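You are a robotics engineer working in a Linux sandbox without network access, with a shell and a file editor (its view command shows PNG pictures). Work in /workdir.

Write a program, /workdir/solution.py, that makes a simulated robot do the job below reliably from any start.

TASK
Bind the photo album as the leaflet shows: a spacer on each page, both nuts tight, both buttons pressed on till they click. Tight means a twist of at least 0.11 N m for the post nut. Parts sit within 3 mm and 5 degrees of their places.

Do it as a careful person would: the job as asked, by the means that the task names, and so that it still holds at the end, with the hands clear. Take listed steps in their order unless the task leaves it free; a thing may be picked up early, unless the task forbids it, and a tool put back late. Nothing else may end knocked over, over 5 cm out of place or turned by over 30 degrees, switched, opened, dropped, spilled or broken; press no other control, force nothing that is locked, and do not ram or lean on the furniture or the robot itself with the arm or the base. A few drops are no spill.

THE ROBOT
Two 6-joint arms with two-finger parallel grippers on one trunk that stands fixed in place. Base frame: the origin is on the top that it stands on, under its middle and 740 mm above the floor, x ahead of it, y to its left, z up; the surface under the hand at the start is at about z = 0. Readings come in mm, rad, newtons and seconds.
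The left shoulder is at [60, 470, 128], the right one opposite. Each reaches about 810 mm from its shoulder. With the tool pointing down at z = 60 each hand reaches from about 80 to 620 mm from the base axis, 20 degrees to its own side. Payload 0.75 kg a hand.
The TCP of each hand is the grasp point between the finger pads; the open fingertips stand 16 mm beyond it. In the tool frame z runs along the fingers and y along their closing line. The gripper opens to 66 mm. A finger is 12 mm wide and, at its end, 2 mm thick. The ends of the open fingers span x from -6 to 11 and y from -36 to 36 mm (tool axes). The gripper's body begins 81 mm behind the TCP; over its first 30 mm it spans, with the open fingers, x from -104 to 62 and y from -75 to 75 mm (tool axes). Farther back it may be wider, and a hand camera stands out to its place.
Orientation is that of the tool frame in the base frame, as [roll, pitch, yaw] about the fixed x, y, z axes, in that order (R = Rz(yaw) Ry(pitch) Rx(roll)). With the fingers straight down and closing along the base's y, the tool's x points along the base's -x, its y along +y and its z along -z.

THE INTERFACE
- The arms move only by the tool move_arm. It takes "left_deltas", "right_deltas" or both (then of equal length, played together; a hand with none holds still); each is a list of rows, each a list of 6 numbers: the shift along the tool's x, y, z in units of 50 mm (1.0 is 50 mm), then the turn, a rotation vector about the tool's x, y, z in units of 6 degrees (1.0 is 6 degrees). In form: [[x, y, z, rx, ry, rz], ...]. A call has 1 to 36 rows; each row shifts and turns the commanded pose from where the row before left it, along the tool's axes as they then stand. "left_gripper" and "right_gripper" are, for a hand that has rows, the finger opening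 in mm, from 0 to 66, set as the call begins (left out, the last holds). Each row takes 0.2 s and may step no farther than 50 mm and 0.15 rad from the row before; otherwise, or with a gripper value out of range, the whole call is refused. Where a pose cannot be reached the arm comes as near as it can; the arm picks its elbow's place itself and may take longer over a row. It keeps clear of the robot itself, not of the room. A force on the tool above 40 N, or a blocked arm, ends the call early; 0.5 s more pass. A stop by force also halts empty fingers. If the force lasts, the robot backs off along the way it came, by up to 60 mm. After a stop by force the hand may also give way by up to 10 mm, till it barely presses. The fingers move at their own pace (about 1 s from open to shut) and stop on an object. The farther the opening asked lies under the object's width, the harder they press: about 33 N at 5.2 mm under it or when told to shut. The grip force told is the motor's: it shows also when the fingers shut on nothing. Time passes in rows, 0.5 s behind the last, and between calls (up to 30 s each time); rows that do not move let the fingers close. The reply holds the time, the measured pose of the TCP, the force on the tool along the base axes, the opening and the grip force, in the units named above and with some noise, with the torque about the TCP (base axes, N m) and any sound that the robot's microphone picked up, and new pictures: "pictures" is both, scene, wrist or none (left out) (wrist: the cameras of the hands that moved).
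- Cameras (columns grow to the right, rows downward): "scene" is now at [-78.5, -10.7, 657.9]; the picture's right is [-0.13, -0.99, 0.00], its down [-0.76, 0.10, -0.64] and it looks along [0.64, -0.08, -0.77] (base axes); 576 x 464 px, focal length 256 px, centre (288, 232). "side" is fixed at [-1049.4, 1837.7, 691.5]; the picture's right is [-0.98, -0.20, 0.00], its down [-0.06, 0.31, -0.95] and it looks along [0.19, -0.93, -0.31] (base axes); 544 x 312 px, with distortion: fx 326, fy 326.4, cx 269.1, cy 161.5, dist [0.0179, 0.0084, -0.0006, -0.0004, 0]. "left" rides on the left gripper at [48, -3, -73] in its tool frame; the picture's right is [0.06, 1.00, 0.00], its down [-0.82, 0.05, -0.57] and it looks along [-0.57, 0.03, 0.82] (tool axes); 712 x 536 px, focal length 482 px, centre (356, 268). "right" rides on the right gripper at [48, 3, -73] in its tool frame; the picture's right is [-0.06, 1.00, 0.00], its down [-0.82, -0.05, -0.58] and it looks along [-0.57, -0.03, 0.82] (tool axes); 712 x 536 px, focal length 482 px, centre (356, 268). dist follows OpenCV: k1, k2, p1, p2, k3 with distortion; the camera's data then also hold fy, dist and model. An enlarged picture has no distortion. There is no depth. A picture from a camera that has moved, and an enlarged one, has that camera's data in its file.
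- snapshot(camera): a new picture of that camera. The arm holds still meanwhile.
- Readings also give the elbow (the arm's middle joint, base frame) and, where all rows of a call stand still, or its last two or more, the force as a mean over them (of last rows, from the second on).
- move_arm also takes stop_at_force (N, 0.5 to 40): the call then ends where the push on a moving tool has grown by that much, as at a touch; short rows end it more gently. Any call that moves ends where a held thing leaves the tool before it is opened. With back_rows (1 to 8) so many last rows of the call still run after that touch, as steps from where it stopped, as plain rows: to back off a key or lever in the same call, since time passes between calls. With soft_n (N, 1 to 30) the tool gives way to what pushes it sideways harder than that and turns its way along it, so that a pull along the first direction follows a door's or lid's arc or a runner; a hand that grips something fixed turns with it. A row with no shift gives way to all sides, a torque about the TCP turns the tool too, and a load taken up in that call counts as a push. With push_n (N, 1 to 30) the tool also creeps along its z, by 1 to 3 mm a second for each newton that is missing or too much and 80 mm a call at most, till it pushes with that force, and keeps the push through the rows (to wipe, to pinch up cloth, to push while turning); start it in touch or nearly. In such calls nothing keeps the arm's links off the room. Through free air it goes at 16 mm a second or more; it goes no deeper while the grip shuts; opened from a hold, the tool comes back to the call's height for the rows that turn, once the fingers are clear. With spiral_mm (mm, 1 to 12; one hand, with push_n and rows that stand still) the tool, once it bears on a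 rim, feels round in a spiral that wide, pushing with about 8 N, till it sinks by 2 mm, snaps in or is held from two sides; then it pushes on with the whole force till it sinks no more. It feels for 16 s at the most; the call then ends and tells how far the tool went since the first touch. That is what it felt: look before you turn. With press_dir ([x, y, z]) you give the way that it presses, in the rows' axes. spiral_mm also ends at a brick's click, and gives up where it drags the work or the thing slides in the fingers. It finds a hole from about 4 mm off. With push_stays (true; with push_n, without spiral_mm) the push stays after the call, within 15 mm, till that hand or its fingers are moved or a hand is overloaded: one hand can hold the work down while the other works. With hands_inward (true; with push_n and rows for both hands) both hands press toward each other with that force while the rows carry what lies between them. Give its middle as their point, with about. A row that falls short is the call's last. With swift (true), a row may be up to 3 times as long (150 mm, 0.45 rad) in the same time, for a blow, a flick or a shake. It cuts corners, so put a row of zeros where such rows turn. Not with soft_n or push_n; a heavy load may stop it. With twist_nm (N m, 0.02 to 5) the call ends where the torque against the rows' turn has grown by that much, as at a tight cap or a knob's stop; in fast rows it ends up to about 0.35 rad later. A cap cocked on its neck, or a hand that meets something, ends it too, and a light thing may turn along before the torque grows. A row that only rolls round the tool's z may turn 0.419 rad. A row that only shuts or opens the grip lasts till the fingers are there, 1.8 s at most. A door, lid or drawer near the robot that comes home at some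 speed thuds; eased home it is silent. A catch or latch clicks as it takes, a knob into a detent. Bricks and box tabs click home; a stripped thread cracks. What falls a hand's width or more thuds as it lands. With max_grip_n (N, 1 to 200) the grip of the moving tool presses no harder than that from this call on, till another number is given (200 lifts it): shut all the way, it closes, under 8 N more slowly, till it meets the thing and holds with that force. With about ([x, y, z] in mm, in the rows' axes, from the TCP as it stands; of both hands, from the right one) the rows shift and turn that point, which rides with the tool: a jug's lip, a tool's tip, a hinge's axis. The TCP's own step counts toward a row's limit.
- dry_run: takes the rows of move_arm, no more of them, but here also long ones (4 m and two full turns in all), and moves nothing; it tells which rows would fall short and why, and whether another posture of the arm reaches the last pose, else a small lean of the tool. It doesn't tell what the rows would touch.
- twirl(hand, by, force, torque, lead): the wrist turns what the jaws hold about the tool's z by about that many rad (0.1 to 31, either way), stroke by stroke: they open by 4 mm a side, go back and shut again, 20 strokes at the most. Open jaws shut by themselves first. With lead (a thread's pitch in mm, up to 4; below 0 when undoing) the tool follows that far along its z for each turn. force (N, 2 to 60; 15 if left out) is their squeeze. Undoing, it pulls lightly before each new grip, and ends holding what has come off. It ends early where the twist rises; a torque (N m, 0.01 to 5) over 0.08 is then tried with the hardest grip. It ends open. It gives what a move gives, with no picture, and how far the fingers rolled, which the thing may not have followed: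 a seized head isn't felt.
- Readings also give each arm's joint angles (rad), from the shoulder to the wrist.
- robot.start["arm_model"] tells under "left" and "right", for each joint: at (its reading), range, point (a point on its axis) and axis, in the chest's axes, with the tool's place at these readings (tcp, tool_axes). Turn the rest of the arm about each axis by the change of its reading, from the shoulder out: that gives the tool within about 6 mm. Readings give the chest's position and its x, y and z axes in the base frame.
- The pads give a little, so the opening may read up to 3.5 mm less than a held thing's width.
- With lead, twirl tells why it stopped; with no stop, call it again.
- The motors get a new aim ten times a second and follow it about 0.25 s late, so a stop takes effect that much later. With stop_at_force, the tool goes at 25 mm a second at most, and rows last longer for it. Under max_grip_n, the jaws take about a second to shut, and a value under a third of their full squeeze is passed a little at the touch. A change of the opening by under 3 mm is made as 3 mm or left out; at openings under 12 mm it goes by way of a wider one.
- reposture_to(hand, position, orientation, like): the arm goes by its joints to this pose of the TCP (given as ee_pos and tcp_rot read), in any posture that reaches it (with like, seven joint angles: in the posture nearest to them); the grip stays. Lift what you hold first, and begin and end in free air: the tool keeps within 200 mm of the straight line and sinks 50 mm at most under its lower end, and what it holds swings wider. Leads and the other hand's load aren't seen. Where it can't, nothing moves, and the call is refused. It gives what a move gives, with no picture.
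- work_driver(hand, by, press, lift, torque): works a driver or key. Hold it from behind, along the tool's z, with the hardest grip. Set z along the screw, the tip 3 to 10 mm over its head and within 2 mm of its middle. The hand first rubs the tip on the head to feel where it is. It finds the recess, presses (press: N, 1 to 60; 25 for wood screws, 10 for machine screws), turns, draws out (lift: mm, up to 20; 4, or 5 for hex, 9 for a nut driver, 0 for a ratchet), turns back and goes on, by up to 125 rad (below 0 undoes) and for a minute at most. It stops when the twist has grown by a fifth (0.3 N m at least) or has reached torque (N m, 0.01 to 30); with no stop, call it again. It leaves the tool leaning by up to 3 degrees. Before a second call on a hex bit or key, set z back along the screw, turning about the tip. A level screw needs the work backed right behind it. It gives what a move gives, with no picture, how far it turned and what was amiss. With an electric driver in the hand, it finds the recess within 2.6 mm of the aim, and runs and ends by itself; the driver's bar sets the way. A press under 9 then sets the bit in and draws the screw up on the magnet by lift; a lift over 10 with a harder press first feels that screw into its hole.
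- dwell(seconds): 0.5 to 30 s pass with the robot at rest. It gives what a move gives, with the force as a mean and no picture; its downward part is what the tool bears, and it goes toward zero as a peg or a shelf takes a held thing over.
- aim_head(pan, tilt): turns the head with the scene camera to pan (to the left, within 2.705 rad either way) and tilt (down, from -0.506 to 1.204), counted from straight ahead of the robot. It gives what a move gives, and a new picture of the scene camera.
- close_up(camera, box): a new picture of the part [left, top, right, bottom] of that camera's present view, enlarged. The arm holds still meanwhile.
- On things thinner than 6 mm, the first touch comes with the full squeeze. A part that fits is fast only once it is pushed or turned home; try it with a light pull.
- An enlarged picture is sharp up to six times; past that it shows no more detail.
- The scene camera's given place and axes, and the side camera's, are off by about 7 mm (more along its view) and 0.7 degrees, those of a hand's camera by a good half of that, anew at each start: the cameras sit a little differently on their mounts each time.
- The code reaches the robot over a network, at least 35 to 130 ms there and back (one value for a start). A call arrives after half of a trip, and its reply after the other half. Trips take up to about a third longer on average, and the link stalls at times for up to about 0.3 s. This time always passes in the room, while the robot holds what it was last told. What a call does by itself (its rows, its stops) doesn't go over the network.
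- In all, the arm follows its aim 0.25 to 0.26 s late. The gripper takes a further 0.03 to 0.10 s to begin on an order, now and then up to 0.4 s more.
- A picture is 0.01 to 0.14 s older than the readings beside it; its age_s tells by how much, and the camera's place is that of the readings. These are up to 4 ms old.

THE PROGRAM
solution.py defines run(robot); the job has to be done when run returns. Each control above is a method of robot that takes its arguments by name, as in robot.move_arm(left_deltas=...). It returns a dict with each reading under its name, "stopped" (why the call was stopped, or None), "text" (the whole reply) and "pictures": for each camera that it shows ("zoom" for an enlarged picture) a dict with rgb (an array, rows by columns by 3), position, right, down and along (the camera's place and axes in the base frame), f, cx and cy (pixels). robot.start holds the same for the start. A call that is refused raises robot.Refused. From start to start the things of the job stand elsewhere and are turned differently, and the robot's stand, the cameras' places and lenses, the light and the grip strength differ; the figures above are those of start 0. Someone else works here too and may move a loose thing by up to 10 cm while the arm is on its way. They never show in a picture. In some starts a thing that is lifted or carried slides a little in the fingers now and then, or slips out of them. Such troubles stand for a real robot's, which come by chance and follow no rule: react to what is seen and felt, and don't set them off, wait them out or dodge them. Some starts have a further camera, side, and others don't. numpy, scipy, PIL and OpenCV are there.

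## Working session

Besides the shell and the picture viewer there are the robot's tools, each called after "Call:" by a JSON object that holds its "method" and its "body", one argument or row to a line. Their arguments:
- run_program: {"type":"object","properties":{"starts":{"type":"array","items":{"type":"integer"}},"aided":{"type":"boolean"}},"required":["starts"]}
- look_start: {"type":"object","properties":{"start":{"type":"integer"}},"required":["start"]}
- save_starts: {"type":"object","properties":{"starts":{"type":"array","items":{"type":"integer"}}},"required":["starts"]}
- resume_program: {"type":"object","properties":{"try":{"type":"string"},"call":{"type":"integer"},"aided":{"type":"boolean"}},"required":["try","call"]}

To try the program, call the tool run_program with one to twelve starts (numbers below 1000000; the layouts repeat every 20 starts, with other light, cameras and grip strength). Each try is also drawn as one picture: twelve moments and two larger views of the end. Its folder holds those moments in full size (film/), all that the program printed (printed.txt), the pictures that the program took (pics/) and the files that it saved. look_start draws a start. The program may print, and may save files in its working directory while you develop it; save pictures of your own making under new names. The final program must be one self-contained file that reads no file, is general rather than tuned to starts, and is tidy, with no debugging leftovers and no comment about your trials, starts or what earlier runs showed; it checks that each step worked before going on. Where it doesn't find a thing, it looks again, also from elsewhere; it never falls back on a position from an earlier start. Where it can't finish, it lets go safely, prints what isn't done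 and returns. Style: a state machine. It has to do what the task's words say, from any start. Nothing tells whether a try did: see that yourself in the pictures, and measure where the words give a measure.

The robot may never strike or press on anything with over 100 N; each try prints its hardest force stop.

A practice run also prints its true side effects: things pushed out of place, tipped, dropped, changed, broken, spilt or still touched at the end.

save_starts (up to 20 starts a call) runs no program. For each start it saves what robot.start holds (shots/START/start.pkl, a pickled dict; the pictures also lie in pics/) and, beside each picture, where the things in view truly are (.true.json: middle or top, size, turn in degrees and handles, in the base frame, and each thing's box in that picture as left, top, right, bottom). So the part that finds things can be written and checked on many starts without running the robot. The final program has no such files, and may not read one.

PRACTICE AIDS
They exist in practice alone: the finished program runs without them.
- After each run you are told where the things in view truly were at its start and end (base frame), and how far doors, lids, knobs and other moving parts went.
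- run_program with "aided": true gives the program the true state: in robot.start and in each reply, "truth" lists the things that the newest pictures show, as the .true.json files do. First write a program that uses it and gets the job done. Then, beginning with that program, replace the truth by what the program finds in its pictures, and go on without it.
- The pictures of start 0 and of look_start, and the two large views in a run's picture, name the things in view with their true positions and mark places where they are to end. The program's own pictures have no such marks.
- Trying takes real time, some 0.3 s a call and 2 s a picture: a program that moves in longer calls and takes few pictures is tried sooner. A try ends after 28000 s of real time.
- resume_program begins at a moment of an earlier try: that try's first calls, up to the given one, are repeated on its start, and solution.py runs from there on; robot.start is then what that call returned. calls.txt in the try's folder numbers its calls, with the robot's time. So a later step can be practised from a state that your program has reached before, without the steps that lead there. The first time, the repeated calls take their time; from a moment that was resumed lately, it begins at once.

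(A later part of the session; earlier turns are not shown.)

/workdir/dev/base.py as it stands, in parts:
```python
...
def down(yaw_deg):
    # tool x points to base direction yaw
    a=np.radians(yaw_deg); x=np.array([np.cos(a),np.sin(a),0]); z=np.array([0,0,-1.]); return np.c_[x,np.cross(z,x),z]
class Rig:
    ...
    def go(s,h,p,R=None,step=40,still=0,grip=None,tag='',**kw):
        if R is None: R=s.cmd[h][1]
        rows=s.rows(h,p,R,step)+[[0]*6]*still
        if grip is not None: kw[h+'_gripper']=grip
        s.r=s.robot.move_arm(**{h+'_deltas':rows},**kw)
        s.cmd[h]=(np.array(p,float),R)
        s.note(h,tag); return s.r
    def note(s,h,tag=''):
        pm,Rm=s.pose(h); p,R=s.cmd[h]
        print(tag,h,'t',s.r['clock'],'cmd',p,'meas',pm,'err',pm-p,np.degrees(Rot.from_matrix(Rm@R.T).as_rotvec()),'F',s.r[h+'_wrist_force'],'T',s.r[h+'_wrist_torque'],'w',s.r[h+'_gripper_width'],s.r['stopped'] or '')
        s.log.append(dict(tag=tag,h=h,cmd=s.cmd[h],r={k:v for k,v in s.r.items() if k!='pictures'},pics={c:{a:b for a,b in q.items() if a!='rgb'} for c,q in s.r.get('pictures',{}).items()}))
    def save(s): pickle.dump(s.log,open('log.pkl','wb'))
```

```bash
cd /workdir; cut -c1-190 runs/003_start0/printed.txt | head -32; python3 - <<'E'
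import pickle
L=pickle.load(open('runs/003_start0/log.pkl','rb'))
print(L[1]['r']['text']); print(L[1]['r'].keys()); print(L[2]['r'].get('truth'))
E
```

```text
 right t 1.6 cmd [ 250. -350.  230.] meas [ 251.8 -348.6  229.7] err [ 1.8  1.4 -0.3] [ 0.21 -0.29 -0.09] F [1.8, 2.7, 3.5] T [0.04, -0.12, -0.1] w 66.0 
 left t 3.6 cmd [375.   0. 200.] meas [327.5   9.6 211.9] err [-47.5   9.6  11.9] [ 0.74 -0.24 44.87] F [-4.7, 5.8, -1.2] T [-0.09, 0.04, 0.08] w 66.0 
 left t 4.9 cmd [375.   0.  90.] meas [326.9  11.8  92.4] err [-48.1  11.8   2.4] [ 1.72 -0.16 44.69] F [6.4, -12.4, -0.1] T [-0.01, 0.08, 0.05] w 66.0 
zero left t 5.7 cmd [375.   0.  90.] meas [327.   11.8  92.8] err [-48.   11.8   2.8] [ 1.51 -0.12 44.69] F [6.6, -11.0, 0.5] T [0.02, 0.06, 0.07] w 66.0 
zero left t 6.5 cmd [375.   0.  90.] meas [327.   11.9  92.8] err [-48.   11.9   2.8] [ 1.51 -0.12 44.69] F [6.5, -10.9, 0.4] T [0.07, 0.09, 0.03] w 66.0 
zero left t 7.2 cmd [375.   0.  90.] meas [327.   12.   92.9] err [-48.   12.    2.9] [ 1.51 -0.12 44.69] F [7.0, -11.2, 0.4] T [0.04, 0.06, 0.04] w 66.0 
ax0 left t 8.0 cmd [375.7   0.   90. ] meas [327.1  11.9  92.9] err [-48.6  11.9   2.9] [ 1.51 -0.12 44.75] F [2.3, -7.2, -0.8] T [0.0, -0.01, 0.1] w 66.0 
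ax0 left t 8.8 cmd [376.4   0.   90. ] meas [327.5  12.1  93. ] err [-48.9  12.1   3. ] [ 1.51 -0.12 44.75] F [2.5, -6.2, 0.0] T [-0.05, 0.05, 0.11] w 66.0 
ax0 left t 9.6 cmd [377.1   0.   90. ] meas [327.5  12.1  93.1] err [-49.6  12.1   3.1] [ 1.51 -0.12 44.75] F [4.0, -5.9, -1.1] T [-0.01, 0.02, 0.08] w 66.0 
ax0 left t 10.4 cmd [377.8   0.   90. ] meas [328.   12.7  93.2] err [-49.8  12.7   3.2] [ 1.51 -0.12 44.75] F [1.9, -3.9, -0.8] T [-0.06, 0.0, 0.07] w 66.0 
ax0 left t 11.2 cmd [378.5   0.   90. ] meas [328.1  12.8  93.3] err [-50.4  12.8   3.3] [ 1.42 -0.21 44.75] F [1.5, -4.3, -0.7] T [-0.09, 0.01, 0.11] w 66.0 
ax0 left t 12.0 cmd [379.2   0.   90. ] meas [328.7  13.1  93.7] err [-50.5  13.1   3.7] [ 1.53 -0.17 44.81] F [1.8, -3.8, -0.4] T [-0.07, -0.05, 0.07] w 66.0 
ax0 left t 12.7 cmd [379.9   0.   90. ] meas [329.8  14.2  93.6] err [-50.1  14.2   3.6] [ 1.64 -0.12 44.8 ] F [-0.8, 0.2, -2.7] T [-0.12, -0.05, 0.07] w 66.0 
ax0 left t 13.5 cmd [380.6   0.   90. ] meas [330.1  14.5  93.8] err [-50.5  14.5   3.8] [ 1.64 -0.12 44.8 ] F [-0.6, -1.4, -1.5] T [-0.06, -0.02, 0.11] w 66.0 
ax0 left t 14.3 cmd [379.9   0.   90. ] meas [330.2  14.5  94. ] err [-49.7  14.5   4. ] [ 1.64 -0.12 44.8 ] F [0.4, -2.0, -1.8] T [-0.08, -0.01, 0.13] w 66.0 
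ax0 left t 15.1 cmd [379.2   0.   90. ] meas [330.3  14.8  94.3] err [-48.9  14.8   4.3] [ 1.64 -0.12 44.8 ] F [-0.3, 0.5, -1.8] T [-0.09, -0.01, 0.04] w 66.0 
ax0 left t 15.9 cmd [378.5   0.   90. ] meas [330.4  14.8  94.5] err [-48.1  14.8   4.5] [ 1.64 -0.12 44.8 ] F [-1.8, 4.3, -2.6] T [-0.07, -0.04, 0.07] w 66.0 
ax0 left t 16.7 cmd [377.8   0.   90. ] meas [330.4  14.7  94.7] err [-47.4  14.7   4.7] [ 1.53 -0.17 44.81] F [-0.4, 0.3, -2.0] T [-0.04, 0.03, 0.01] w 66.0 
ax0 left t 17.5 cmd [377.1   0.   90. ] meas [330.7  14.3  94.8] err [-46.4  14.3   4.8] [ 1.42 -0.21 44.81] F [2.5, -5.7, 0.6] T [0.07, 0.06, -0.01] w 66.0 
ax0 left t 18.3 cmd [376.4   0.   90. ] meas [330.6  14.1  94.9] err [-45.8  14.1   4.9] [ 1.42 -0.21 44.81] F [2.2, -1.1, -1.0] T [-0.03, -0.04, -0.01] w 66.0 
ax0 left t 19.1 cmd [375.7   0.   90. ] meas [330.5  14.3  95.1] err [-45.2  14.3   5.1] [ 1.42 -0.21 44.81] F [-2.8, 3.5, -3.1] T [-0.08, 0.0, -0.03] w 66.0 
ax0 left t 19.9 cmd [375.   0.  90.] meas [330.4  14.3  95.2] err [-44.6  14.3   5.2] [ 1.53 -0.17 44.81] F [-1.9, 5.2, -1.8] T [-0.09, 0.0, -0.06] w 66.0 
ax0 left t 20.6 cmd [374.3   0.   90. ] meas [330.4  14.1  95.4] err [-43.9  14.1   5.4] [ 1.4  -0.16 44.81] F [-1.6, 3.8, -3.2] T [-0.1, 0.0, -0.08] w 66.0 
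ax0 left t 21.4 cmd [373.6   0.   90. ] meas [330.4  13.9  95.6] err [-43.2  13.9   5.6] [ 1.4  -0.16 44.81] F [-2.3, 4.0, -1.9] T [-0.08, 0.01, -0.08] w 66.0 
ax0 left t 22.3 cmd [372.9   0.   90. ] meas [329.8  13.4  95.9] err [-43.1  13.4   5.9] [ 1.4  -0.16 44.81] F [-3.3, 4.5, -1.9] T [-0.05, 0.0, -0.08] w 66.0 
ax0 left t 23.1 cmd [372.2   0.   90. ] meas [329.8  12.9  97.1] err [-42.4  12.9   7.1] [ 1.29 -0.2  44.81] F [-3.9, 7.9, -2.3] T [-0.06, 0.0, -0.08] w 66.0 
ax0 left t 23.9 cmd [372.9   0.   90. ] meas [329.   12.6  97.3] err [-43.9  12.6   7.3] [ 1.29 -0.2  44.81] F [-3.3, 5.7, -2.8] T [-0.08, -0.01, -0.05] w 66.0 
ax0 left t 24.7 cmd [373.6   0.   90. ] meas [329.   12.5  97.4] err [-44.6  12.5   7.4] [ 1.26 -0.28 44.81] F [0.1, 1.4, -1.2] T [0.0, 0.04, -0.07] w 66.0 
ax0 left t 25.4 cmd [374.3   0.   90. ] meas [329.   12.4  97.5] err [-45.3  12.4   7.5] [ 1.26 -0.28 44.81] F [-1.2, 1.8, -1.2] T [-0.01, 0.02, -0.07] w 66.0 
ax0 left t 26.2 cmd [375.   0.  90.] meas [328.9  12.4  97.6] err [-46.1  12.4   7.6] [ 1.26 -0.28 44.81] F [0.1, 0.5, -0.5] T [0.01, 0.0, -0.01] w 66.0 
ax1 left t 27.0 cmd [375.    0.7  90. ] meas [329.3  11.9  97.7] err [-45.7  11.2   7.7] [ 1.11 -0.22 44.81] F [4.3, -7.6, 0.6] T [0.05, -0.01, -0.01] w 66.0 
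ax1 left t 27.9 cmd [375.    1.4  90. ] meas [328.9  12.7  95.5] err [-46.1  11.3   5.5] [ 1.31 -0.26 44.81] F [5.8, -10.8, 0.4] T [0.11, -0.01, -0.02] w 66.0 
clock: 3.6
left_ee_pos: [327.5, 9.6, 211.9]
left_tcp_rot: [3.133, -0.01, 2.354]
left_wrist_force: [-4.7, 5.8, -1.2]
left_wrist_torque: [-0.09, 0.04, 0.08]
left_gripper_width: 66.0
left_gripper_force: 0.2
left_joint angles: [1.047, 0.846, 0.0, 0.279, -0.007, 2.03, 0.257]
left_elbow: [192.0, 240.9, 281.9]
left hand out of reach, approached as far as the arm can: row 7 (row 7: the arm is stretched; short by 9.0 mm and 0.122 rad)
right_ee_pos: [250.9, -349.4, 228.8]
right_tcp_rot: [3.14, 0.003, 3.14]
right_wrist_force: [2.0, 3.6, 1.6]
right_wrist_torque: [0.01, -0.08, -0.07]
right_gripper_width: 66.0
right_gripper_force: 0.1
right_joint angles: [0.564, -0.443, 0.0, 2.0, 0.0, 1.581, 0.564]
right_elbow: [-3.1, -509.9, 425.1]
left joints allow a turn about the tool's z of: [3.316, -2.793]
chest position: [-0.1, 0.0, 128.1]
chest axes: [[1.0, 0.0, 0.0], [0.0, 1.0, 0.0], [0.0, 0.0, 1.0]]
head pan, tilt: [-0.129, 0.873]
dict_keys(['stopped', 'text', 'clock', 'left_ee_pos', 'left_tcp_rot', 'left_wrist_force', 'left_wrist_torque', 'left_gripper_width', 'left_gripper_force', 'left_joint angles', 'left_elbow', 'left hand out of reach, approached as far as the arm can', 'right_ee_pos', 'right_tcp_rot', 'right_wrist_force', 'right_wrist_torque', 'right_gripper_width', 'right_gripper_force', 'right_joint angles', 'right_elbow', "left joints allow a turn about the tool's z of", 'chest position', 'chest axes', 'head pan, tilt', 'truth'])
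[{'name': 'album page', 'centre': [352.0, -279.0, 19.0], 'size': [170.0, 58.0, 5.0], 'yaw': -89.0, 'tilt': 0, 'foot_top_z': [17.0, 22.0]}, {'name': 'spacer strip', 'centre': [405.0, 392.0, 18.0], 'size': [170.0, 14.0, 3.0], 'yaw': 0.0, 'tilt': 0, 'foot_top_z': [17.0, 20.0]}, {'name': 'album page', 'centre': [270.0, 222.0, 19.0], 'size': [170.0, 58.0, 5.0], 'yaw': -90.0, 'tilt': 0, 'foot_top_z': [17.0, 22.0]}, {'name': 'spacer strip', 'centre': [405.0, 362.0, 18.0], 'size': [170.0, 14.0, 3.0], 'yaw': 0.0, 'tilt': 0, 'foot_top_z': [17.0, 20.0]}, {'name': 'album page', 'centre': [450.0, 222.0, 19.0], 'size': [170.0, 58.0, 5.0], 'yaw': -90.0, 'tilt': 0, 'foot_top_z': [17.0, 22.0]}, {'name': 'spacer strip', 'centre': [405.0, 332.0, 18.0], 'size': [170.0, 14.0, 3.0], 'yaw': 0.0, 'tilt': 0, 'foot_top_z': [17.0, 20.0]}, {'name': 'album page', 'centre': [262.0, -280.0, 19.0], 'size': [170.0, 58.0, 5.0], 'yaw': -89.0, 'tilt': 0, 'foot_top_z': [17.0, 22.0]}, {'name': 'spacer strip', 'centre': [398.0, -395.0, 18.0], 'size': [170.0, 14.0, 3.0], 'yaw': 1.0, 'tilt': 0, 'foot_top_z': [17.0, 20.0]}, {'name': 'album page', 'centre': [360.0, 222.0, 19.0], 'size': [170.0, 58.0, 5.0], 'yaw': -90.0, 'tilt': 0, 'foot_top_z': [17.0, 22.0]}, {'name': 'spacer strip', 'centre': [399.0, -437.0, 18.0], 'size': [170.0, 14.0, 3.0], 'yaw': 1.0, 'tilt': 0, 'foot_top_z': [17.0, 20.0]}, {'name': 'front cover', 'centre': [442.0, -278.0, 21.0], 'size': [170.0, 58.0, 10.0], 'yaw': -89.0, 'tilt': 0, 'foot_top_z': [17.0, 26.0]}, {'name': 'post nut', 'centre': [292.0, 370.0, 14.0], 'size': [20.0, 20.0, 13.0], 'yaw': -90.0, 'tilt': 0, 'foot_top_z': [8.0, 21.0]}, {'name': 'post nut', 'centre': [163.0, 148.0, 7.0], 'size': [20.0, 20.0, 13.0], 'yaw': -20.0, 'tilt': 0, 'foot_top_z': [0.0, 13.0]}, {'name': 'snap button',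 'centre': [305.0, -477.0, 6.0], 'size': [26.0, 26.0, 11.0], 'yaw': -11.0, 'tilt': 5, 'foot_top_z': [-1.0, 13.0]}, {'name': 'snap button', 'centre': [174.0, -208.0, 6.0], 'size': [26.0, 26.0, 11.0], 'yaw': -5.0, 'tilt': 0, 'foot_top_z': [0.0, 11.0]}, {'name': 'back cover', 'centre': [375.0, -30.0, 39.0], 'size': [170.0, 58.0, 42.0], 'yaw': -90.0, 'tilt': 0, 'foot_top_z': [18.0, 60.0]}]
```

```bash
cd /workdir; python3 - <<'E'
import pickle,numpy as np
np.set_printoptions(precision=1,suppress=True,linewidth=200)
from scipy.spatial.transform import Rotation as Rot
L=pickle.load(open('runs/003_start0/log.pkl','rb'))
p0=np.array(L[2]['r']['left_ee_pos']);R0=Rot.from_euler('xyz',L[2]['r']['left_tcp_rot']).as_matrix()
Q=Rot.from_euler('z',44.8,degrees=True).as_matrix()
for l in L[28:95]:
    r=l['r']; print(l['tag'],Q@(l['cmd'][0]-[375,0,90]),np.array(r['left_ee_pos'])-p0,r['left_joint angles'],r['left_wrist_force'])
E
```

```text
ax0 [-0.5 -0.5  0. ] [2.1 0.6 5.1] [1.042, 0.686, 0.0, 0.969, -0.007, 1.508, 0.253] [-1.2, 1.8, -1.2]
ax0 [0. 0. 0.] [2.  0.6 5.2] [1.042, 0.686, 0.0, 0.969, -0.007, 1.508, 0.253] [0.1, 0.5, -0.5]
ax1 [-0.5  0.5  0. ] [2.4 0.1 5.3] [1.042, 0.686, 0.0, 0.97, -0.007, 1.504, 0.253] [4.3, -7.6, 0.6]
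ax1 [-1.  1.  0.] [2.  0.9 3.1] [1.042, 0.686, 0.0, 0.977, -0.007, 1.501, 0.253] [5.8, -10.8, 0.4]
ax1 [-1.5  1.5  0. ] [1.9 0.9 3.1] [1.042, 0.686, 0.0, 0.977, -0.007, 1.501, 0.253] [3.8, -6.4, -0.1]
ax1 [-2.  2.  0.] [1.2 1.9 0.5] [1.042, 0.684, 0.0, 0.986, -0.007, 1.496, 0.253] [7.7, -11.7, 1.4]
ax1 [-2.5  2.5  0. ] [1.2 2.  0.6] [1.042, 0.684, 0.0, 0.986, -0.007, 1.496, 0.253] [6.7, -11.6, 0.3]
ax1 [-3.  3.  0.] [ 0.9  2.5 -0.1] [1.042, 0.684, 0.0, 0.991, -0.007, 1.494, 0.253] [7.2, -12.7, 0.8]
ax1 [-3.5  3.5  0. ] [0.4 2.9 0.1] [1.042, 0.681, 0.0, 0.997, -0.007, 1.492, 0.253] [7.1, -11.6, 0.8]
ax1 [-3.9  4.   0. ] [ 0.2  3.7 -0.4] [1.042, 0.677, 0.0, 1.004, -0.007, 1.487, 0.253] [6.7, -12.0, 1.0]
ax1 [-3.5  3.5  0. ] [0.1 3.8 0. ] [1.042, 0.675, 0.0, 1.004, -0.007, 1.487, 0.253] [5.2, -9.6, 0.2]
ax1 [-3.  3.  0.] [-0.3  4.1  0.2] [1.042, 0.675, 0.0, 1.004, -0.007, 1.491, 0.253] [-0.6, -0.2, -2.8]
ax1 [-2.5  2.5  0. ] [-0.1  4.4  0.9] [1.042, 0.675, 0.0, 1.002, -0.007, 1.494, 0.253] [-1.6, 3.3, -2.4]
ax1 [-2.  2.  0.] [0.  3.9 1.8] [1.042, 0.675, 0.0, 1.0, -0.007, 1.496, 0.253] [-4.5, 5.3, -2.9]
ax1 [-1.5  1.5  0. ] [0.1 3.8 2. ] [1.042, 0.675, 0.0, 0.998, -0.007, 1.496, 0.253] [-3.5, 4.2, -3.2]
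ax1 [-1.  1.  0.] [0.8 2.4 4.4] [1.042, 0.675, 0.0, 0.99, -0.007, 1.497, 0.253] [-4.3, 7.6, -2.9]
ax1 [-0.5  0.5  0. ] [1.3 2.  6.9] [1.042, 0.675, 0.0, 0.983, -0.007, 1.503, 0.253] [-5.8, 7.9, -2.8]
ax1 [ 0. -0.  0.] [1.3 1.9 7. ] [1.042, 0.675, 0.0, 0.981, -0.007, 1.503, 0.253] [-5.0, 7.6, -3.2]
ax1 [ 0.5 -0.5  0. ] [1.9 0.9 8.6] [1.042, 0.675, 0.0, 0.976, -0.007, 1.504, 0.253] [-6.6, 11.2, -1.4]
ax1 [ 1. -1.  0.] [2.  0.9 8.7] [1.042, 0.675, 0.0, 0.974, -0.007, 1.504, 0.253] [-5.9, 10.6, -2.2]
ax1 [ 1.5 -1.5  0. ] [ 2.3 -0.2  9.4] [1.042, 0.681, 0.0, 0.963, -0.007, 1.511, 0.253] [-6.4, 10.6, -1.9]
ax1 [ 2. -2.  0.] [ 3.  -0.8  9. ] [1.042, 0.686, 0.0, 0.956, -0.007, 1.515, 0.253] [-6.0, 11.6, -2.0]
ax1 [ 1.5 -1.5  0. ] [ 3.1 -0.9  9.2] [1.042, 0.686, 0.0, 0.955, -0.005, 1.515, 0.253] [-5.6, 7.4, -2.5]
ax1 [ 1. -1.  0.] [ 3.3 -1.4  9.2] [1.042, 0.686, 0.0, 0.955, -0.005, 1.51, 0.253] [2.0, -3.6, 1.8]
ax1 [ 0.5 -0.5  0. ] [ 3.4 -1.6  8.4] [1.042, 0.686, 0.0, 0.958, -0.005, 1.508, 0.253] [3.9, -6.3, 2.2]
ax1 [-0.  0.  0.] [ 2.9 -0.6  6.6] [1.042, 0.686, 0.0, 0.963, -0.005, 1.506, 0.253] [4.8, -7.9, 2.3]
ax2 [-0.   0.   0.7] [ 2.9 -0.6  6.5] [1.042, 0.686, 0.0, 0.965, -0.005, 1.506, 0.253] [4.2, -6.7, 1.3]
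ax2 [-0.   0.   1.4] [ 2.8 -0.4  6.5] [1.042, 0.686, 0.0, 0.965, -0.005, 1.506, 0.253] [0.5, -3.1, -0.4]
ax2 [-0.   0.   2.1] [2.6 0.  6.6] [1.042, 0.686, 0.0, 0.965, -0.005, 1.51, 0.253] [0.6, -1.8, -0.9]
ax2 [-0.   0.   2.8] [2.4 0.7 6.7] [1.042, 0.686, 0.0, 0.965, -0.005, 1.513, 0.253] [-1.2, 2.2, -1.3]
ax2 [-0.   0.   3.5] [2.4 0.6 6.8] [1.042, 0.686, 0.0, 0.965, -0.005, 1.513, 0.253] [-1.0, 1.3, -1.2]
ax2 [-0.   0.   4.2] [2.1 1.2 7. ] [1.042, 0.686, 0.0, 0.963, -0.005, 1.517, 0.253] [-2.2, 2.7, -1.6]
ax2 [-0.   0.   4.9] [2.1 1.1 7.2] [1.042, 0.686, 0.0, 0.963, -0.005, 1.517, 0.253] [-2.5, 5.0, -0.9]
ax2 [-0.   0.   5.6] [1.6 1.1 8.9] [1.042, 0.686, 0.0, 0.958, -0.005, 1.524, 0.253] [-4.9, 7.2, -2.6]
ax2 [-0.   0.   4.9] [1.7 1.  9.2] [1.042, 0.686, 0.0, 0.956, -0.005, 1.524, 0.253] [-3.2, 6.7, -3.4]
ax2 [-0.   0.   4.2] [1.8 0.8 9.4] [1.042, 0.686, 0.0, 0.956, -0.005, 1.522, 0.253] [-0.5, 0.8, -0.1]
ax2 [-0.   0.   3.5] [2.5 0.1 9.3] [1.042, 0.686, 0.0, 0.956, -0.005, 1.518, 0.253] [2.6, -3.6, 1.3]
ax2 [-0.   0.   2.8] [ 2.7 -0.3  9.3] [1.042, 0.686, 0.0, 0.956, -0.005, 1.517, 0.253] [2.6, -4.4, 1.2]
ax2 [-0.   0.   2.1] [ 2.7 -0.3  9.3] [1.042, 0.684, 0.0, 0.956, -0.005, 1.515, 0.253] [2.3, -4.1, 1.8]
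ax2 [-0.   0.   1.4] [ 2.9 -0.6  8.8] [1.042, 0.684, 0.0, 0.958, -0.005, 1.511, 0.253] [4.5, -6.2, 2.4]
ax2 [-0.   0.   0.7] [ 2.9 -0.6  8.8] [1.042, 0.684, 0.0, 0.96, -0.005, 1.511, 0.253] [2.2, -4.4, 2.5]
ax2 [-0.  0.  0.] [ 3.1 -0.9  8.5] [1.042, 0.684, 0.0, 0.96, -0.005, 1.508, 0.253] [3.7, -6.1, 2.4]
ax2 [-0.   0.  -0.7] [ 3.1 -0.9  8.3] [1.042, 0.684, 0.0, 0.96, -0.005, 1.508, 0.253] [1.8, -4.2, 1.5]
ax2 [-0.   0.  -1.4] [ 3.4 -1.5  8.2] [1.042, 0.684, 0.0, 0.962, -0.005, 1.504, 0.253] [3.0, -5.2, 1.7]
ax2 [-0.   0.  -2.1] [ 3.4 -1.2  7.4] [1.042, 0.684, 0.0, 0.963, -0.005, 1.504, 0.253] [3.5, -5.3, 1.9]
ax2 [-0.   0.  -2.8] [ 3.4 -1.2  6.6] [1.042, 0.684, 0.0, 0.965, -0.005, 1.501, 0.253] [4.0, -6.3, 2.9]
ax2 [-0.   0.  -2.1] [ 3.3 -1.1  6.5] [1.042, 0.684, 0.0, 0.967, -0.005, 1.501, 0.253] [2.6, -5.4, 1.0]
ax2 [-0.   0.  -1.4] [ 3.3 -1.   6.4] [1.04, 0.684, 0.0, 0.967, -0.005, 1.501, 0.253] [1.5, -3.4, 0.5]
ax2 [-0.   0.  -0.7] [ 3.2 -0.7  6.5] [1.04, 0.684, 0.0, 0.967, -0.005, 1.503, 0.253] [2.4, -2.3, 0.7]
ax2 [-0.  0.  0.] [2.4 0.5 6.3] [1.04, 0.684, 0.0, 0.967, -0.005, 1.51, 0.253] [-2.4, 4.8, -2.3]
yaw [-0.  0.  0.] [2.5 0.4 6.4] [1.04, 0.684, 0.0, 0.967, -0.005, 1.51, 0.253] [-3.8, 5.7, -1.2]
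yaw [-0.  0.  0.] [2.5 0.3 6.5] [1.04, 0.684, 0.0, 0.965, -0.005, 1.51, 0.255] [-0.2, 0.2, 0.4]
yaw [-0.  0.  0.] [2.5 0.3 6.6] [1.04, 0.684, 0.0, 0.965, -0.005, 1.51, 0.257] [-0.8, 2.2, -1.0]
yaw [-0.  0.  0.] [2.6 0.2 6.6] [1.04, 0.684, 0.0, 0.965, -0.005, 1.51, 0.271] [0.0, -0.4, 0.6]
yaw [-0.  0.  0.] [ 2.7 -0.2  6.8] [1.04, 0.684, 0.0, 0.965, -0.005, 1.506, 0.281] [3.2, -4.4, 1.4]
yaw [-0.  0.  0.] [ 2.8 -0.2  6.8] [1.04, 0.684, 0.0, 0.965, -0.005, 1.506, 0.281] [0.7, -1.7, 0.3]
yaw [-0.  0.  0.] [ 3.2 -0.8  6.7] [1.04, 0.684, 0.0, 0.967, -0.005, 1.503, 0.291] [3.3, -5.3, 1.0]
yaw [-0.  0.  0.] [ 3.2 -0.7  6.7] [1.04, 0.684, 0.0, 0.967, -0.005, 1.503, 0.291] [2.6, -5.2, 1.2]
yaw [-0.  0.  0.] [ 3.3 -0.5  6.7] [1.04, 0.684, 0.0, 0.967, -0.007, 1.503, 0.29] [2.0, -4.8, 0.5]
yaw [-0.  0.  0.] [2.2 0.9 6.7] [1.04, 0.684, 0.0, 0.967, -0.005, 1.511, 0.283] [-3.5, 5.5, -2.0]
yaw [-0.  0.  0.] [2.2 1.  6.8] [1.04, 0.684, 0.0, 0.967, -0.005, 1.513, 0.276] [-2.6, 3.7, -1.9]
yaw [-0.  0.  0.] [2.3 0.9 6.9] [1.04, 0.684, 0.0, 0.965, -0.005, 1.513, 0.267] [-3.6, 4.4, -1.1]
yaw [-0.  0.  0.] [2.3 0.8 6.9] [1.04, 0.684, 0.0, 0.965, -0.005, 1.513, 0.257] [-2.1, 4.0, -1.3]
yaw [-0.  0.  0.] [2.6 0.6 7.5] [1.04, 0.684, 0.0, 0.963, -0.005, 1.513, 0.25] [-5.0, 9.3, -2.3]
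yaw [-0.  0.  0.] [2.7 0.  7.5] [1.04, 0.684, 0.0, 0.963, -0.005, 1.511, 0.236] [0.9, -1.4, 1.0]
yaw [-0.  0.  0.] [ 3.3 -0.9  7.6] [1.04, 0.684, 0.0, 0.963, -0.005, 1.504, 0.23] [3.4, -7.3, 1.9]
 [-0.  0.  0.] [ 3.  -0.5  7.6] [1.04, 0.684, 0.0, 0.963, -0.003, 1.508, 0.239] [2.8, -5.1, 1.1]
```

```bash
cd /workdir; cat > dev/e2.py <<'E'
def run(robot):
    g=Rig(robot)
    g.go('right',[250,-350,200],down(180))
    h='left'
    g.go(h,[300,200,150],down(180))
    g.go(h,[350,222,70],down(180),pictures='wrist',tag='page')
    robot.close_up(camera='left',box=[236,120,476,300])
    g.go(h,[292,370,70],down(180))
    g.go(h,[292,370,40],down(180),pictures='wrist',tag='nut')
    g.go(h,[360,362,60],down(180),pictures='wrist',grip=24,tag='spacer')
    g.go(h,[360,222,100],down(90),grip=66)
    g.go(h,[360,267,60],down(90),pictures='wrist',tag='page90')
    g.go(h,[360,200,100],down(90))
    g.go(h,[375,20,95],down(90),pictures='wrist',tag='tray')
    g.go(h,[250,350,180],down(180))
    h='right'
    g.go(h,[375,-200,150],down(270))
    P=np.array([375,-80,95.])
    g.go(h,P,down(270),pictures='wrist',tag='tray')
    for i in range(3):
        g.r=robot.dwell(seconds=2); g.note(h,'dwell')
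    for d in ([0,0,20],[0,0,20],[0,0,20],[20,0,0],[20,0,0],[-20,0,0],[-20,0,0],[0,20,0],[0,20,0],[0,-20,0],[0,-20,0],[0,0,-12],[0,0,-12]):
        g.go(h,P+d,tag='away'); g.go(h,P,tag='from'+str(d),pictures='wrist')
    g.go(h,[397,-90,85],down(180),pictures='wrist',tag='post')
    robot.close_up(camera='right',box=[296,130,416,220])
    g.go(h,[375,-200,120],down(180))
    g.go(h,[425,-220,50],down(180),pictures='wrist',tag='cover')
    g.go(h,[305,-477,80],down(180))
    g.go(h,[305,-477,40],down(180),pictures='wrist',tag='button')
    g.save()
E
cat dev/base.py dev/e2.py > solution.py
```

```text
(no output)
```

Call:
{"method": "run_program", "body": {
  "starts": [0]
}}

```text
start 0: the program ran to its end; ended at 59 s after 49 calls; force stops 0; side effects: none; picture: runs/004_start0/film.png
truly, at the start (base frame, mm): album page middle [352.0, -279.0, 19.0], turned -89.0 degrees; spacer strip middle [405.0, 392.0, 18.0], turned 0.0 degrees; album page middle [270.0, 222.0, 19.0], turned -90.0 degrees; spacer strip middle [405.0, 362.0, 18.0], turned 0.0 degrees; album page middle [450.0, 222.0, 19.0], turned -90.0 degrees; spacer strip middle [405.0, 332.0, 18.0], turned 0.0 degrees; album page middle [262.0, -280.0, 19.0], turned -89.0 degrees; spacer strip middle [398.0, -395.0, 18.0], turned 1.0 degrees; album page middle [360.0, 222.0, 19.0], turned -90.0 degrees; spacer strip middle [399.0, -437.0, 18.0], turned 1.0 degrees; front cover middle [442.0, -278.0, 21.0], turned -89.0 degrees; post nut middle [292.0, 370.0, 14.0], turned -90.0 degrees; post nut middle [163.0, 148.0, 7.0], turned -20.0 degrees; snap button middle [305.0, -477.0, 6.0], turned -11.0 degrees; snap button middle [174.0, -208.0, 6.0], turned -5.0 degrees;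 back cover middle [375.0, -30.0, 39.0], turned -90.0 degrees
truly, at the end (base frame, mm): album page middle [352.0, -279.0, 19.0], turned -89.0 degrees; spacer strip middle [405.0, 392.0, 18.0], turned 0.0 degrees; album page middle [270.0, 222.0, 19.0], turned -90.0 degrees; spacer strip middle [405.0, 362.0, 18.0], turned 0.0 degrees; album page middle [450.0, 222.0, 19.0], turned -90.0 degrees; spacer strip middle [405.0, 332.0, 18.0], turned 0.0 degrees; album page middle [262.0, -280.0, 19.0], turned -89.0 degrees; spacer strip middle [398.0, -395.0, 18.0], turned 1.0 degrees; album page middle [360.0, 222.0, 19.0], turned -90.0 degrees; spacer strip middle [399.0, -437.0, 18.0], turned 1.0 degrees; front cover middle [442.0, -278.0, 21.0], turned -89.0 degrees; post nut middle [292.0, 370.0, 14.0], turned -90.0 degrees; post nut middle [163.0, 148.0, 7.0], turned -20.0 degrees; snap button middle [305.0, -477.0, 6.0], turned -11.0 degrees; snap button middle [174.0, -208.0, 6.0], turned -5.0 degrees; eyelet tin middle [265.0, -575.0, 15.0], turned -84.0 degrees
373.6 -78.5  86.2] err [-1.4  1.5 -8.8] [-0.97  0.21 -0.24] F [6.1, 8.5, 0.2] T [-0.01, 0.08, -0.09] w 66.0 
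away right t 43.7 cmd [375. -60.  95.] meas [374.  -64.2  94.2] err [-1.  -4.2 -0.8] [-0.4  -0.21 -0.01] F [-6.3, -7.9, -0.9] T [0.03, -0.01, 0.1] w 66.0 
from[0, 20, 0] right t 44.5 cmd [375. -80.  95.] meas [373.2 -78.   87.6] err [-1.8  2.  -7.4] [-0.97  0.21 -0.19] F [6.1, 8.0, 0.2] T [-0.06, 0.08, -0.07] w 66.0 
away right t 45.3 cmd [ 375. -100.   95.] meas [373.5 -98.5  87.5] err [-1.5  1.5 -7.5] [-0.92  0.21 -0.19] F [6.4, 7.8, -0.3] T [0.0, 0.03, -0.07] w 66.0 
from[0, -20, 0] right t 46.1 cmd [375. -80.  95.] meas [373.6 -83.2  94.8] err [-1.4 -3.2 -0.2] [-0.4  -0.21  0.1 ] F [-5.8, -7.7, -1.7] T [-0.02, -0.08, 0.08] w 66.0 
away right t 46.9 cmd [ 375. -100.   95.] meas [373.9 -98.3  87.2] err [-1.1  1.7 -7.8] [-0.92  0.21 -0.19] F [6.4, 8.2, -0.8] T [-0.04, 0.06, -0.06] w 66.0 
from[0, -20, 0] right t 47.7 cmd [375. -80.  95.] meas [374.3 -82.9  94.6] err [-0.7 -2.9 -0.4] [-0.4  -0.32  0.1 ] F [-6.0, -8.0, -1.8] T [0.01, -0.06, 0.1] w 66.0 
away right t 48.5 cmd [375. -80.  83.] meas [376.6 -79.5  87.7] err [1.6 0.5 4.7] [ 0.17 -0.72  0.1 ] F [1.2, 1.2, 2.6] T [-0.04, 0.08, 0.05] w 66.0 
from[0, 0, -12] right t 49.2 cmd [375. -80.  95.] meas [374.2 -82.8  89.2] err [-0.8 -2.8 -5.8] [-0.8   0.09  0.1 ] F [-2.3, -4.0, -1.7] T [0.05, -0.03, 0.1] w 66.0 
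away right t 50.0 cmd [375. -80.  83.] meas [376.8 -79.8  87.2] err [1.8 0.2 4.2] [ 0.12 -0.61  0.1 ] F [1.3, 1.8, 2.7] T [-0.04, 0.03, 0.06] w 66.0 
from[0, 0, -12] right t 50.8 cmd [375. -80.  95.] meas [374.7 -81.9  90.7] err [-0.3 -1.9 -4.3] [-0.69  0.03  0.1 ] F [-4.5, -6.3, -2.3] T [0.12, -0.04, 0.03] w 66.0 
post right t 53.8 cmd [397. -90.  85.] meas [395.8 -89.9  86.4] err [-1.2  0.1  1.4] [-0.32 -0.12  0.89] F [-4.4, -5.1, 0.3] T [-0.01, 0.05, 0.08] w 66.0 
 right t 55.1 cmd [ 375. -200.  120.] meas [ 376.6 -198.4  116.4] err [ 1.6  1.6 -3.6] [-0.49  0.29  0.09] F [4.9, 5.3, 0.1] T [-0.06, 0.04, -0.08] w 66.0 
cover right t 56.5 cmd [ 425. -220.   50.] meas [ 422.8 -221.4   51.1] err [-2.2 -1.4  1.1] [-0.26  0.29 -0.21] F [-6.8, -3.1, 0.1] T [-0.05, 0.07, -0.11] w 66.0 
 right t 58.7 cmd [ 305. -477.   80.] meas [ 306.9 -475.6   79.1] err [ 1.9  1.4 -0.9] [ 0.49 -0.23 -0.2 ] F [6.5, 0.0, -1.1] T [-0.02, -0.07, -0.03] w 66.0 
button right t 59.5 cmd [ 305. -477.   40.] meas [ 306.5 -475.4   44.3] err [1.5 1.6 4.3] [ 0.61 -0.69 -0.03] F [1.5, 1.5, 2.4] T [-0.03, 0.04, -0.03] w 66.0
```

```bash
cd /workdir; cut -c1-150 runs/004_start0/printed.txt | grep -v away| sed 's/cmd.*err/err/' | head -32; ls runs/004_start0/pics/*.png | xargs -n1 basename | tr '\n' ' '
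cat > dev/mont.py <<'E'
import sys,cv2,numpy as np
# usage: mont.py out cols width files...
out,cols,w=sys.argv[1],int(sys.argv[2]),int(sys.argv[3]); ims=[]
for f in sys.argv[4:]:
    im=cv2.imread(f); im=cv2.resize(im,(w,int(w*0.753)),interpolation=cv2.INTER_AREA); cv2.putText(im,f.split('/')[-1][:-4],(4,16),0,0.5,(0,255,255),1); ims.append(im)
while len(ims)%cols: ims.append(0*ims[0])
cv2.imwrite(out,np.vstack([np.hstack(ims[i:i+cols]) for i in range(0,len(ims),cols)]))
E
```

```text
 right t 1.6 err [ 1.5  1.  -0.4] [-0.03 -0.11 -0.09] F [1.9, 2.7, 3.6] T [-0.05, 0.02, -0.09] w 6
 left t 3.2 err [ 0.5 -4.9 -0.9] [0.09 0.4  0.09] F [3.4, -5.6, 1.4] T [0.06, 0.02, 0.09] w 66.0 
page left t 4.4 err [-0.9 -1.5  6.8] [-0.78 -0.23 -0.04] F [0.6, -0.4, 2.6] T [0.09, 0.0, 0.03] w 66.0 
 left t 5.9 err [-2.1 -6.9 -2.1] [-0.72  0.29  0.04] F [4.9, -1.5, 0.0] T [0.02, -0.05, 0.03] w 66.0 
nut left t 6.6 err [-1.  -6.6  3. ] [-1.01 -0.17 -0.21] F [1.5, -0.9, 1.5] T [0.04, 0.0, -0.01] w 66.0 
spacer left t 8.2 err [-7.1 -2.6 -2.6] [-0.95  0.46  0.04] F [-5.2, 1.4, -1.1] T [-0.06, -0.07, 0.05] w 
 left t 11.2 err [-1.4  2.7 -0.1] [-0.58  0.49  0.93] F [-5.5, 4.3, -1.7] T [-0.07, -0.05, 0.11] w 65.7 
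page90 left t 12.2 err [ 0.1 -4.2 -1.8] [-0.52  0.49  0.18] F [4.8, -3.2, -0.2] T [0.04, 0.04, 0.05] w 6
 left t 13.2 err [-3.8  2.   0. ] [-0.57  0.49  0.01] F [-5.0, 5.0, -0.6] T [-0.05, -0.01, -0.09] w 65.7
tray left t 14.8 err [-1.6  0.3  0.7] [-0.11  0.49 -0.1 ] F [-7.1, 9.3, -1.1] T [-0.01, 0.05, -0.08] w 6
 left t 17.8 err [ 0.4 -4.4  0.5] [-0.9  -0.22 -0.9 ] F [3.8, -2.8, 2.3] T [-0.02, -0.04, -0.07] w 65.7 
 right t 20.7 err [-1.3 -3.9  0.2] [ 0.11 -0.09 -0.76] F [-3.9, -3.9, -2.1] T [0.06, -0.07, -0.08]
tray right t 22.1 err [ 0.5 -3.3 -0.5] [-0.4  -0.09  0.22] F [-5.5, -7.4, -1.9] T [0.1, -0.02, 0.13] w 6
dwell right t 24.7 err [ 1.  -2.5 -0.7] [-0.29 -0.21  0.1 ] F [-5.1, -7.0, -2.1] T [0.06, -0.01, 0.09] w
dwell right t 27.3 err [ 1.1 -2.2 -0.5] [-0.29 -0.21  0.1 ] F [-4.1, -6.3, -0.3] T [0.07, -0.06, 0.07] w
dwell right t 29.9 err [ 1.2 -2.  -0.5] [-0.29 -0.32  0.1 ] F [-3.7, -4.6, -0.7] T [0.06, -0.02, 0.08] w
from[0, 0, 20] right t 31.6 err [ 2.6 -0.4  3.1] [-0.   -0.49 -0.01] F [2.5, 2.2, 2.2] T [0.0, 0.08, 0.0
from[0, 0, 20] right t 33.1 err [ 2.5 -0.6  2.5] [ 0.06 -0.49 -0.01] F [2.4, 2.7, 1.3] T [-0.05, 0.03, -
from[0, 0, 20] right t 34.8 err [ 2.2 -0.6  1.7] [-0.11 -0.38 -0.01] F [2.1, 2.4, 1.2] T [-0.02, 0.08, 0
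from[20, 0, 0] right t 36.3 err [ 3.  -0.2 -9.7] [-0.97  0.32  0.21] F [6.7, 8.0, 0.0] T [-0.04, 0.06, 0
from[20, 0, 0] right t 38.1 err [  2.4  -1.1 -10.2] [-0.97  0.26  0.22] F [7.0, 8.8, 0.0] T [-0.07, 0.03
from[-20, 0, 0] right t 39.7 err [-1.4 -2.3 -0.5] [-0.4  -0.32 -0.3 ] F [-5.4, -6.7, -1.5] T [0.07, 0.0,
from[-20, 0, 0] right t 41.3 err [-1.9 -2.2 -0.6] [-0.4  -0.32 -0.24] F [-4.9, -7.2, -0.5] T [0.11, 0.0,
from[0, 20, 0] right t 42.9 err [-1.4  1.5 -8.8] [-0.97  0.21 -0.24] F [6.1, 8.5, 0.2] T [-0.01, 0.08, -
from[0, 20, 0] right t 44.5 err [-1.8  2.  -7.4] [-0.97  0.21 -0.19] F [6.1, 8.0, 0.2] T [-0.06, 0.08, -
from[0, -20, 0] right t 46.1 err [-1.4 -3.2 -0.2] [-0.4  -0.21  0.1 ] F [-5.8, -7.7, -1.7] T [-0.02, -0.
from[0, -20, 0] right t 47.7 err [-0.7 -2.9 -0.4] [-0.4  -0.32  0.1 ] F [-6.0, -8.0, -1.8] T [0.01, -0.0
from[0, 0, -12] right t 49.2 err [-0.8 -2.8 -5.8] [-0.8   0.09  0.1 ] F [-2.3, -4.0, -1.7] T [0.05, -0.0
from[0, 0, -12] right t 50.8 err [-0.3 -1.9 -4.3] [-0.69  0.03  0.1 ] F [-4.5, -6.3, -2.3] T [0.12, -0.0
post right t 53.8 err [-1.2  0.1  1.4] [-0.32 -0.12  0.89] F [-4.4, -5.1, 0.3] T [-0.01, 0.05, 0.08] w 6
 right t 55.1 err [ 1.6  1.6 -3.6] [-0.49  0.29  0.09] F [4.9, 5.3, 0.1] T [-0.06, 0.04, -0.08] w 
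cover right t 56.5 err [-2.2 -1.4  1.1] [-0.26  0.29 -0.21] F [-6.8, -3.1, 0.1] T [-0.05, 0.07, -0
000_left.png 000_right.png 000_scene.png 000_side.png 003_left.png 004_zoom.png 007_left.png 008_left.png 011_left.png 013_left.png 017_right.png 024_right.png 026_right.png 028_right.png 031_right.png 033_right.png 035_right.png 037_right.png 040_right.png 042_right.png 044_right.png 047_right.png 049_right.png 051_right.png 052_right.png 054_zoom.png 056_right.png 058_right.png 
```

```bash
cd /workdir/runs/004_start0/pics; python3 /workdir/dev/mont.py /workdir/v/a.png 3 570 003_left.png 007_left.png 008_left.png 011_left.png 013_left.png 017_right.png 054_zoom.png 056_right.png 058_right.png
```

```text
(no output)
```

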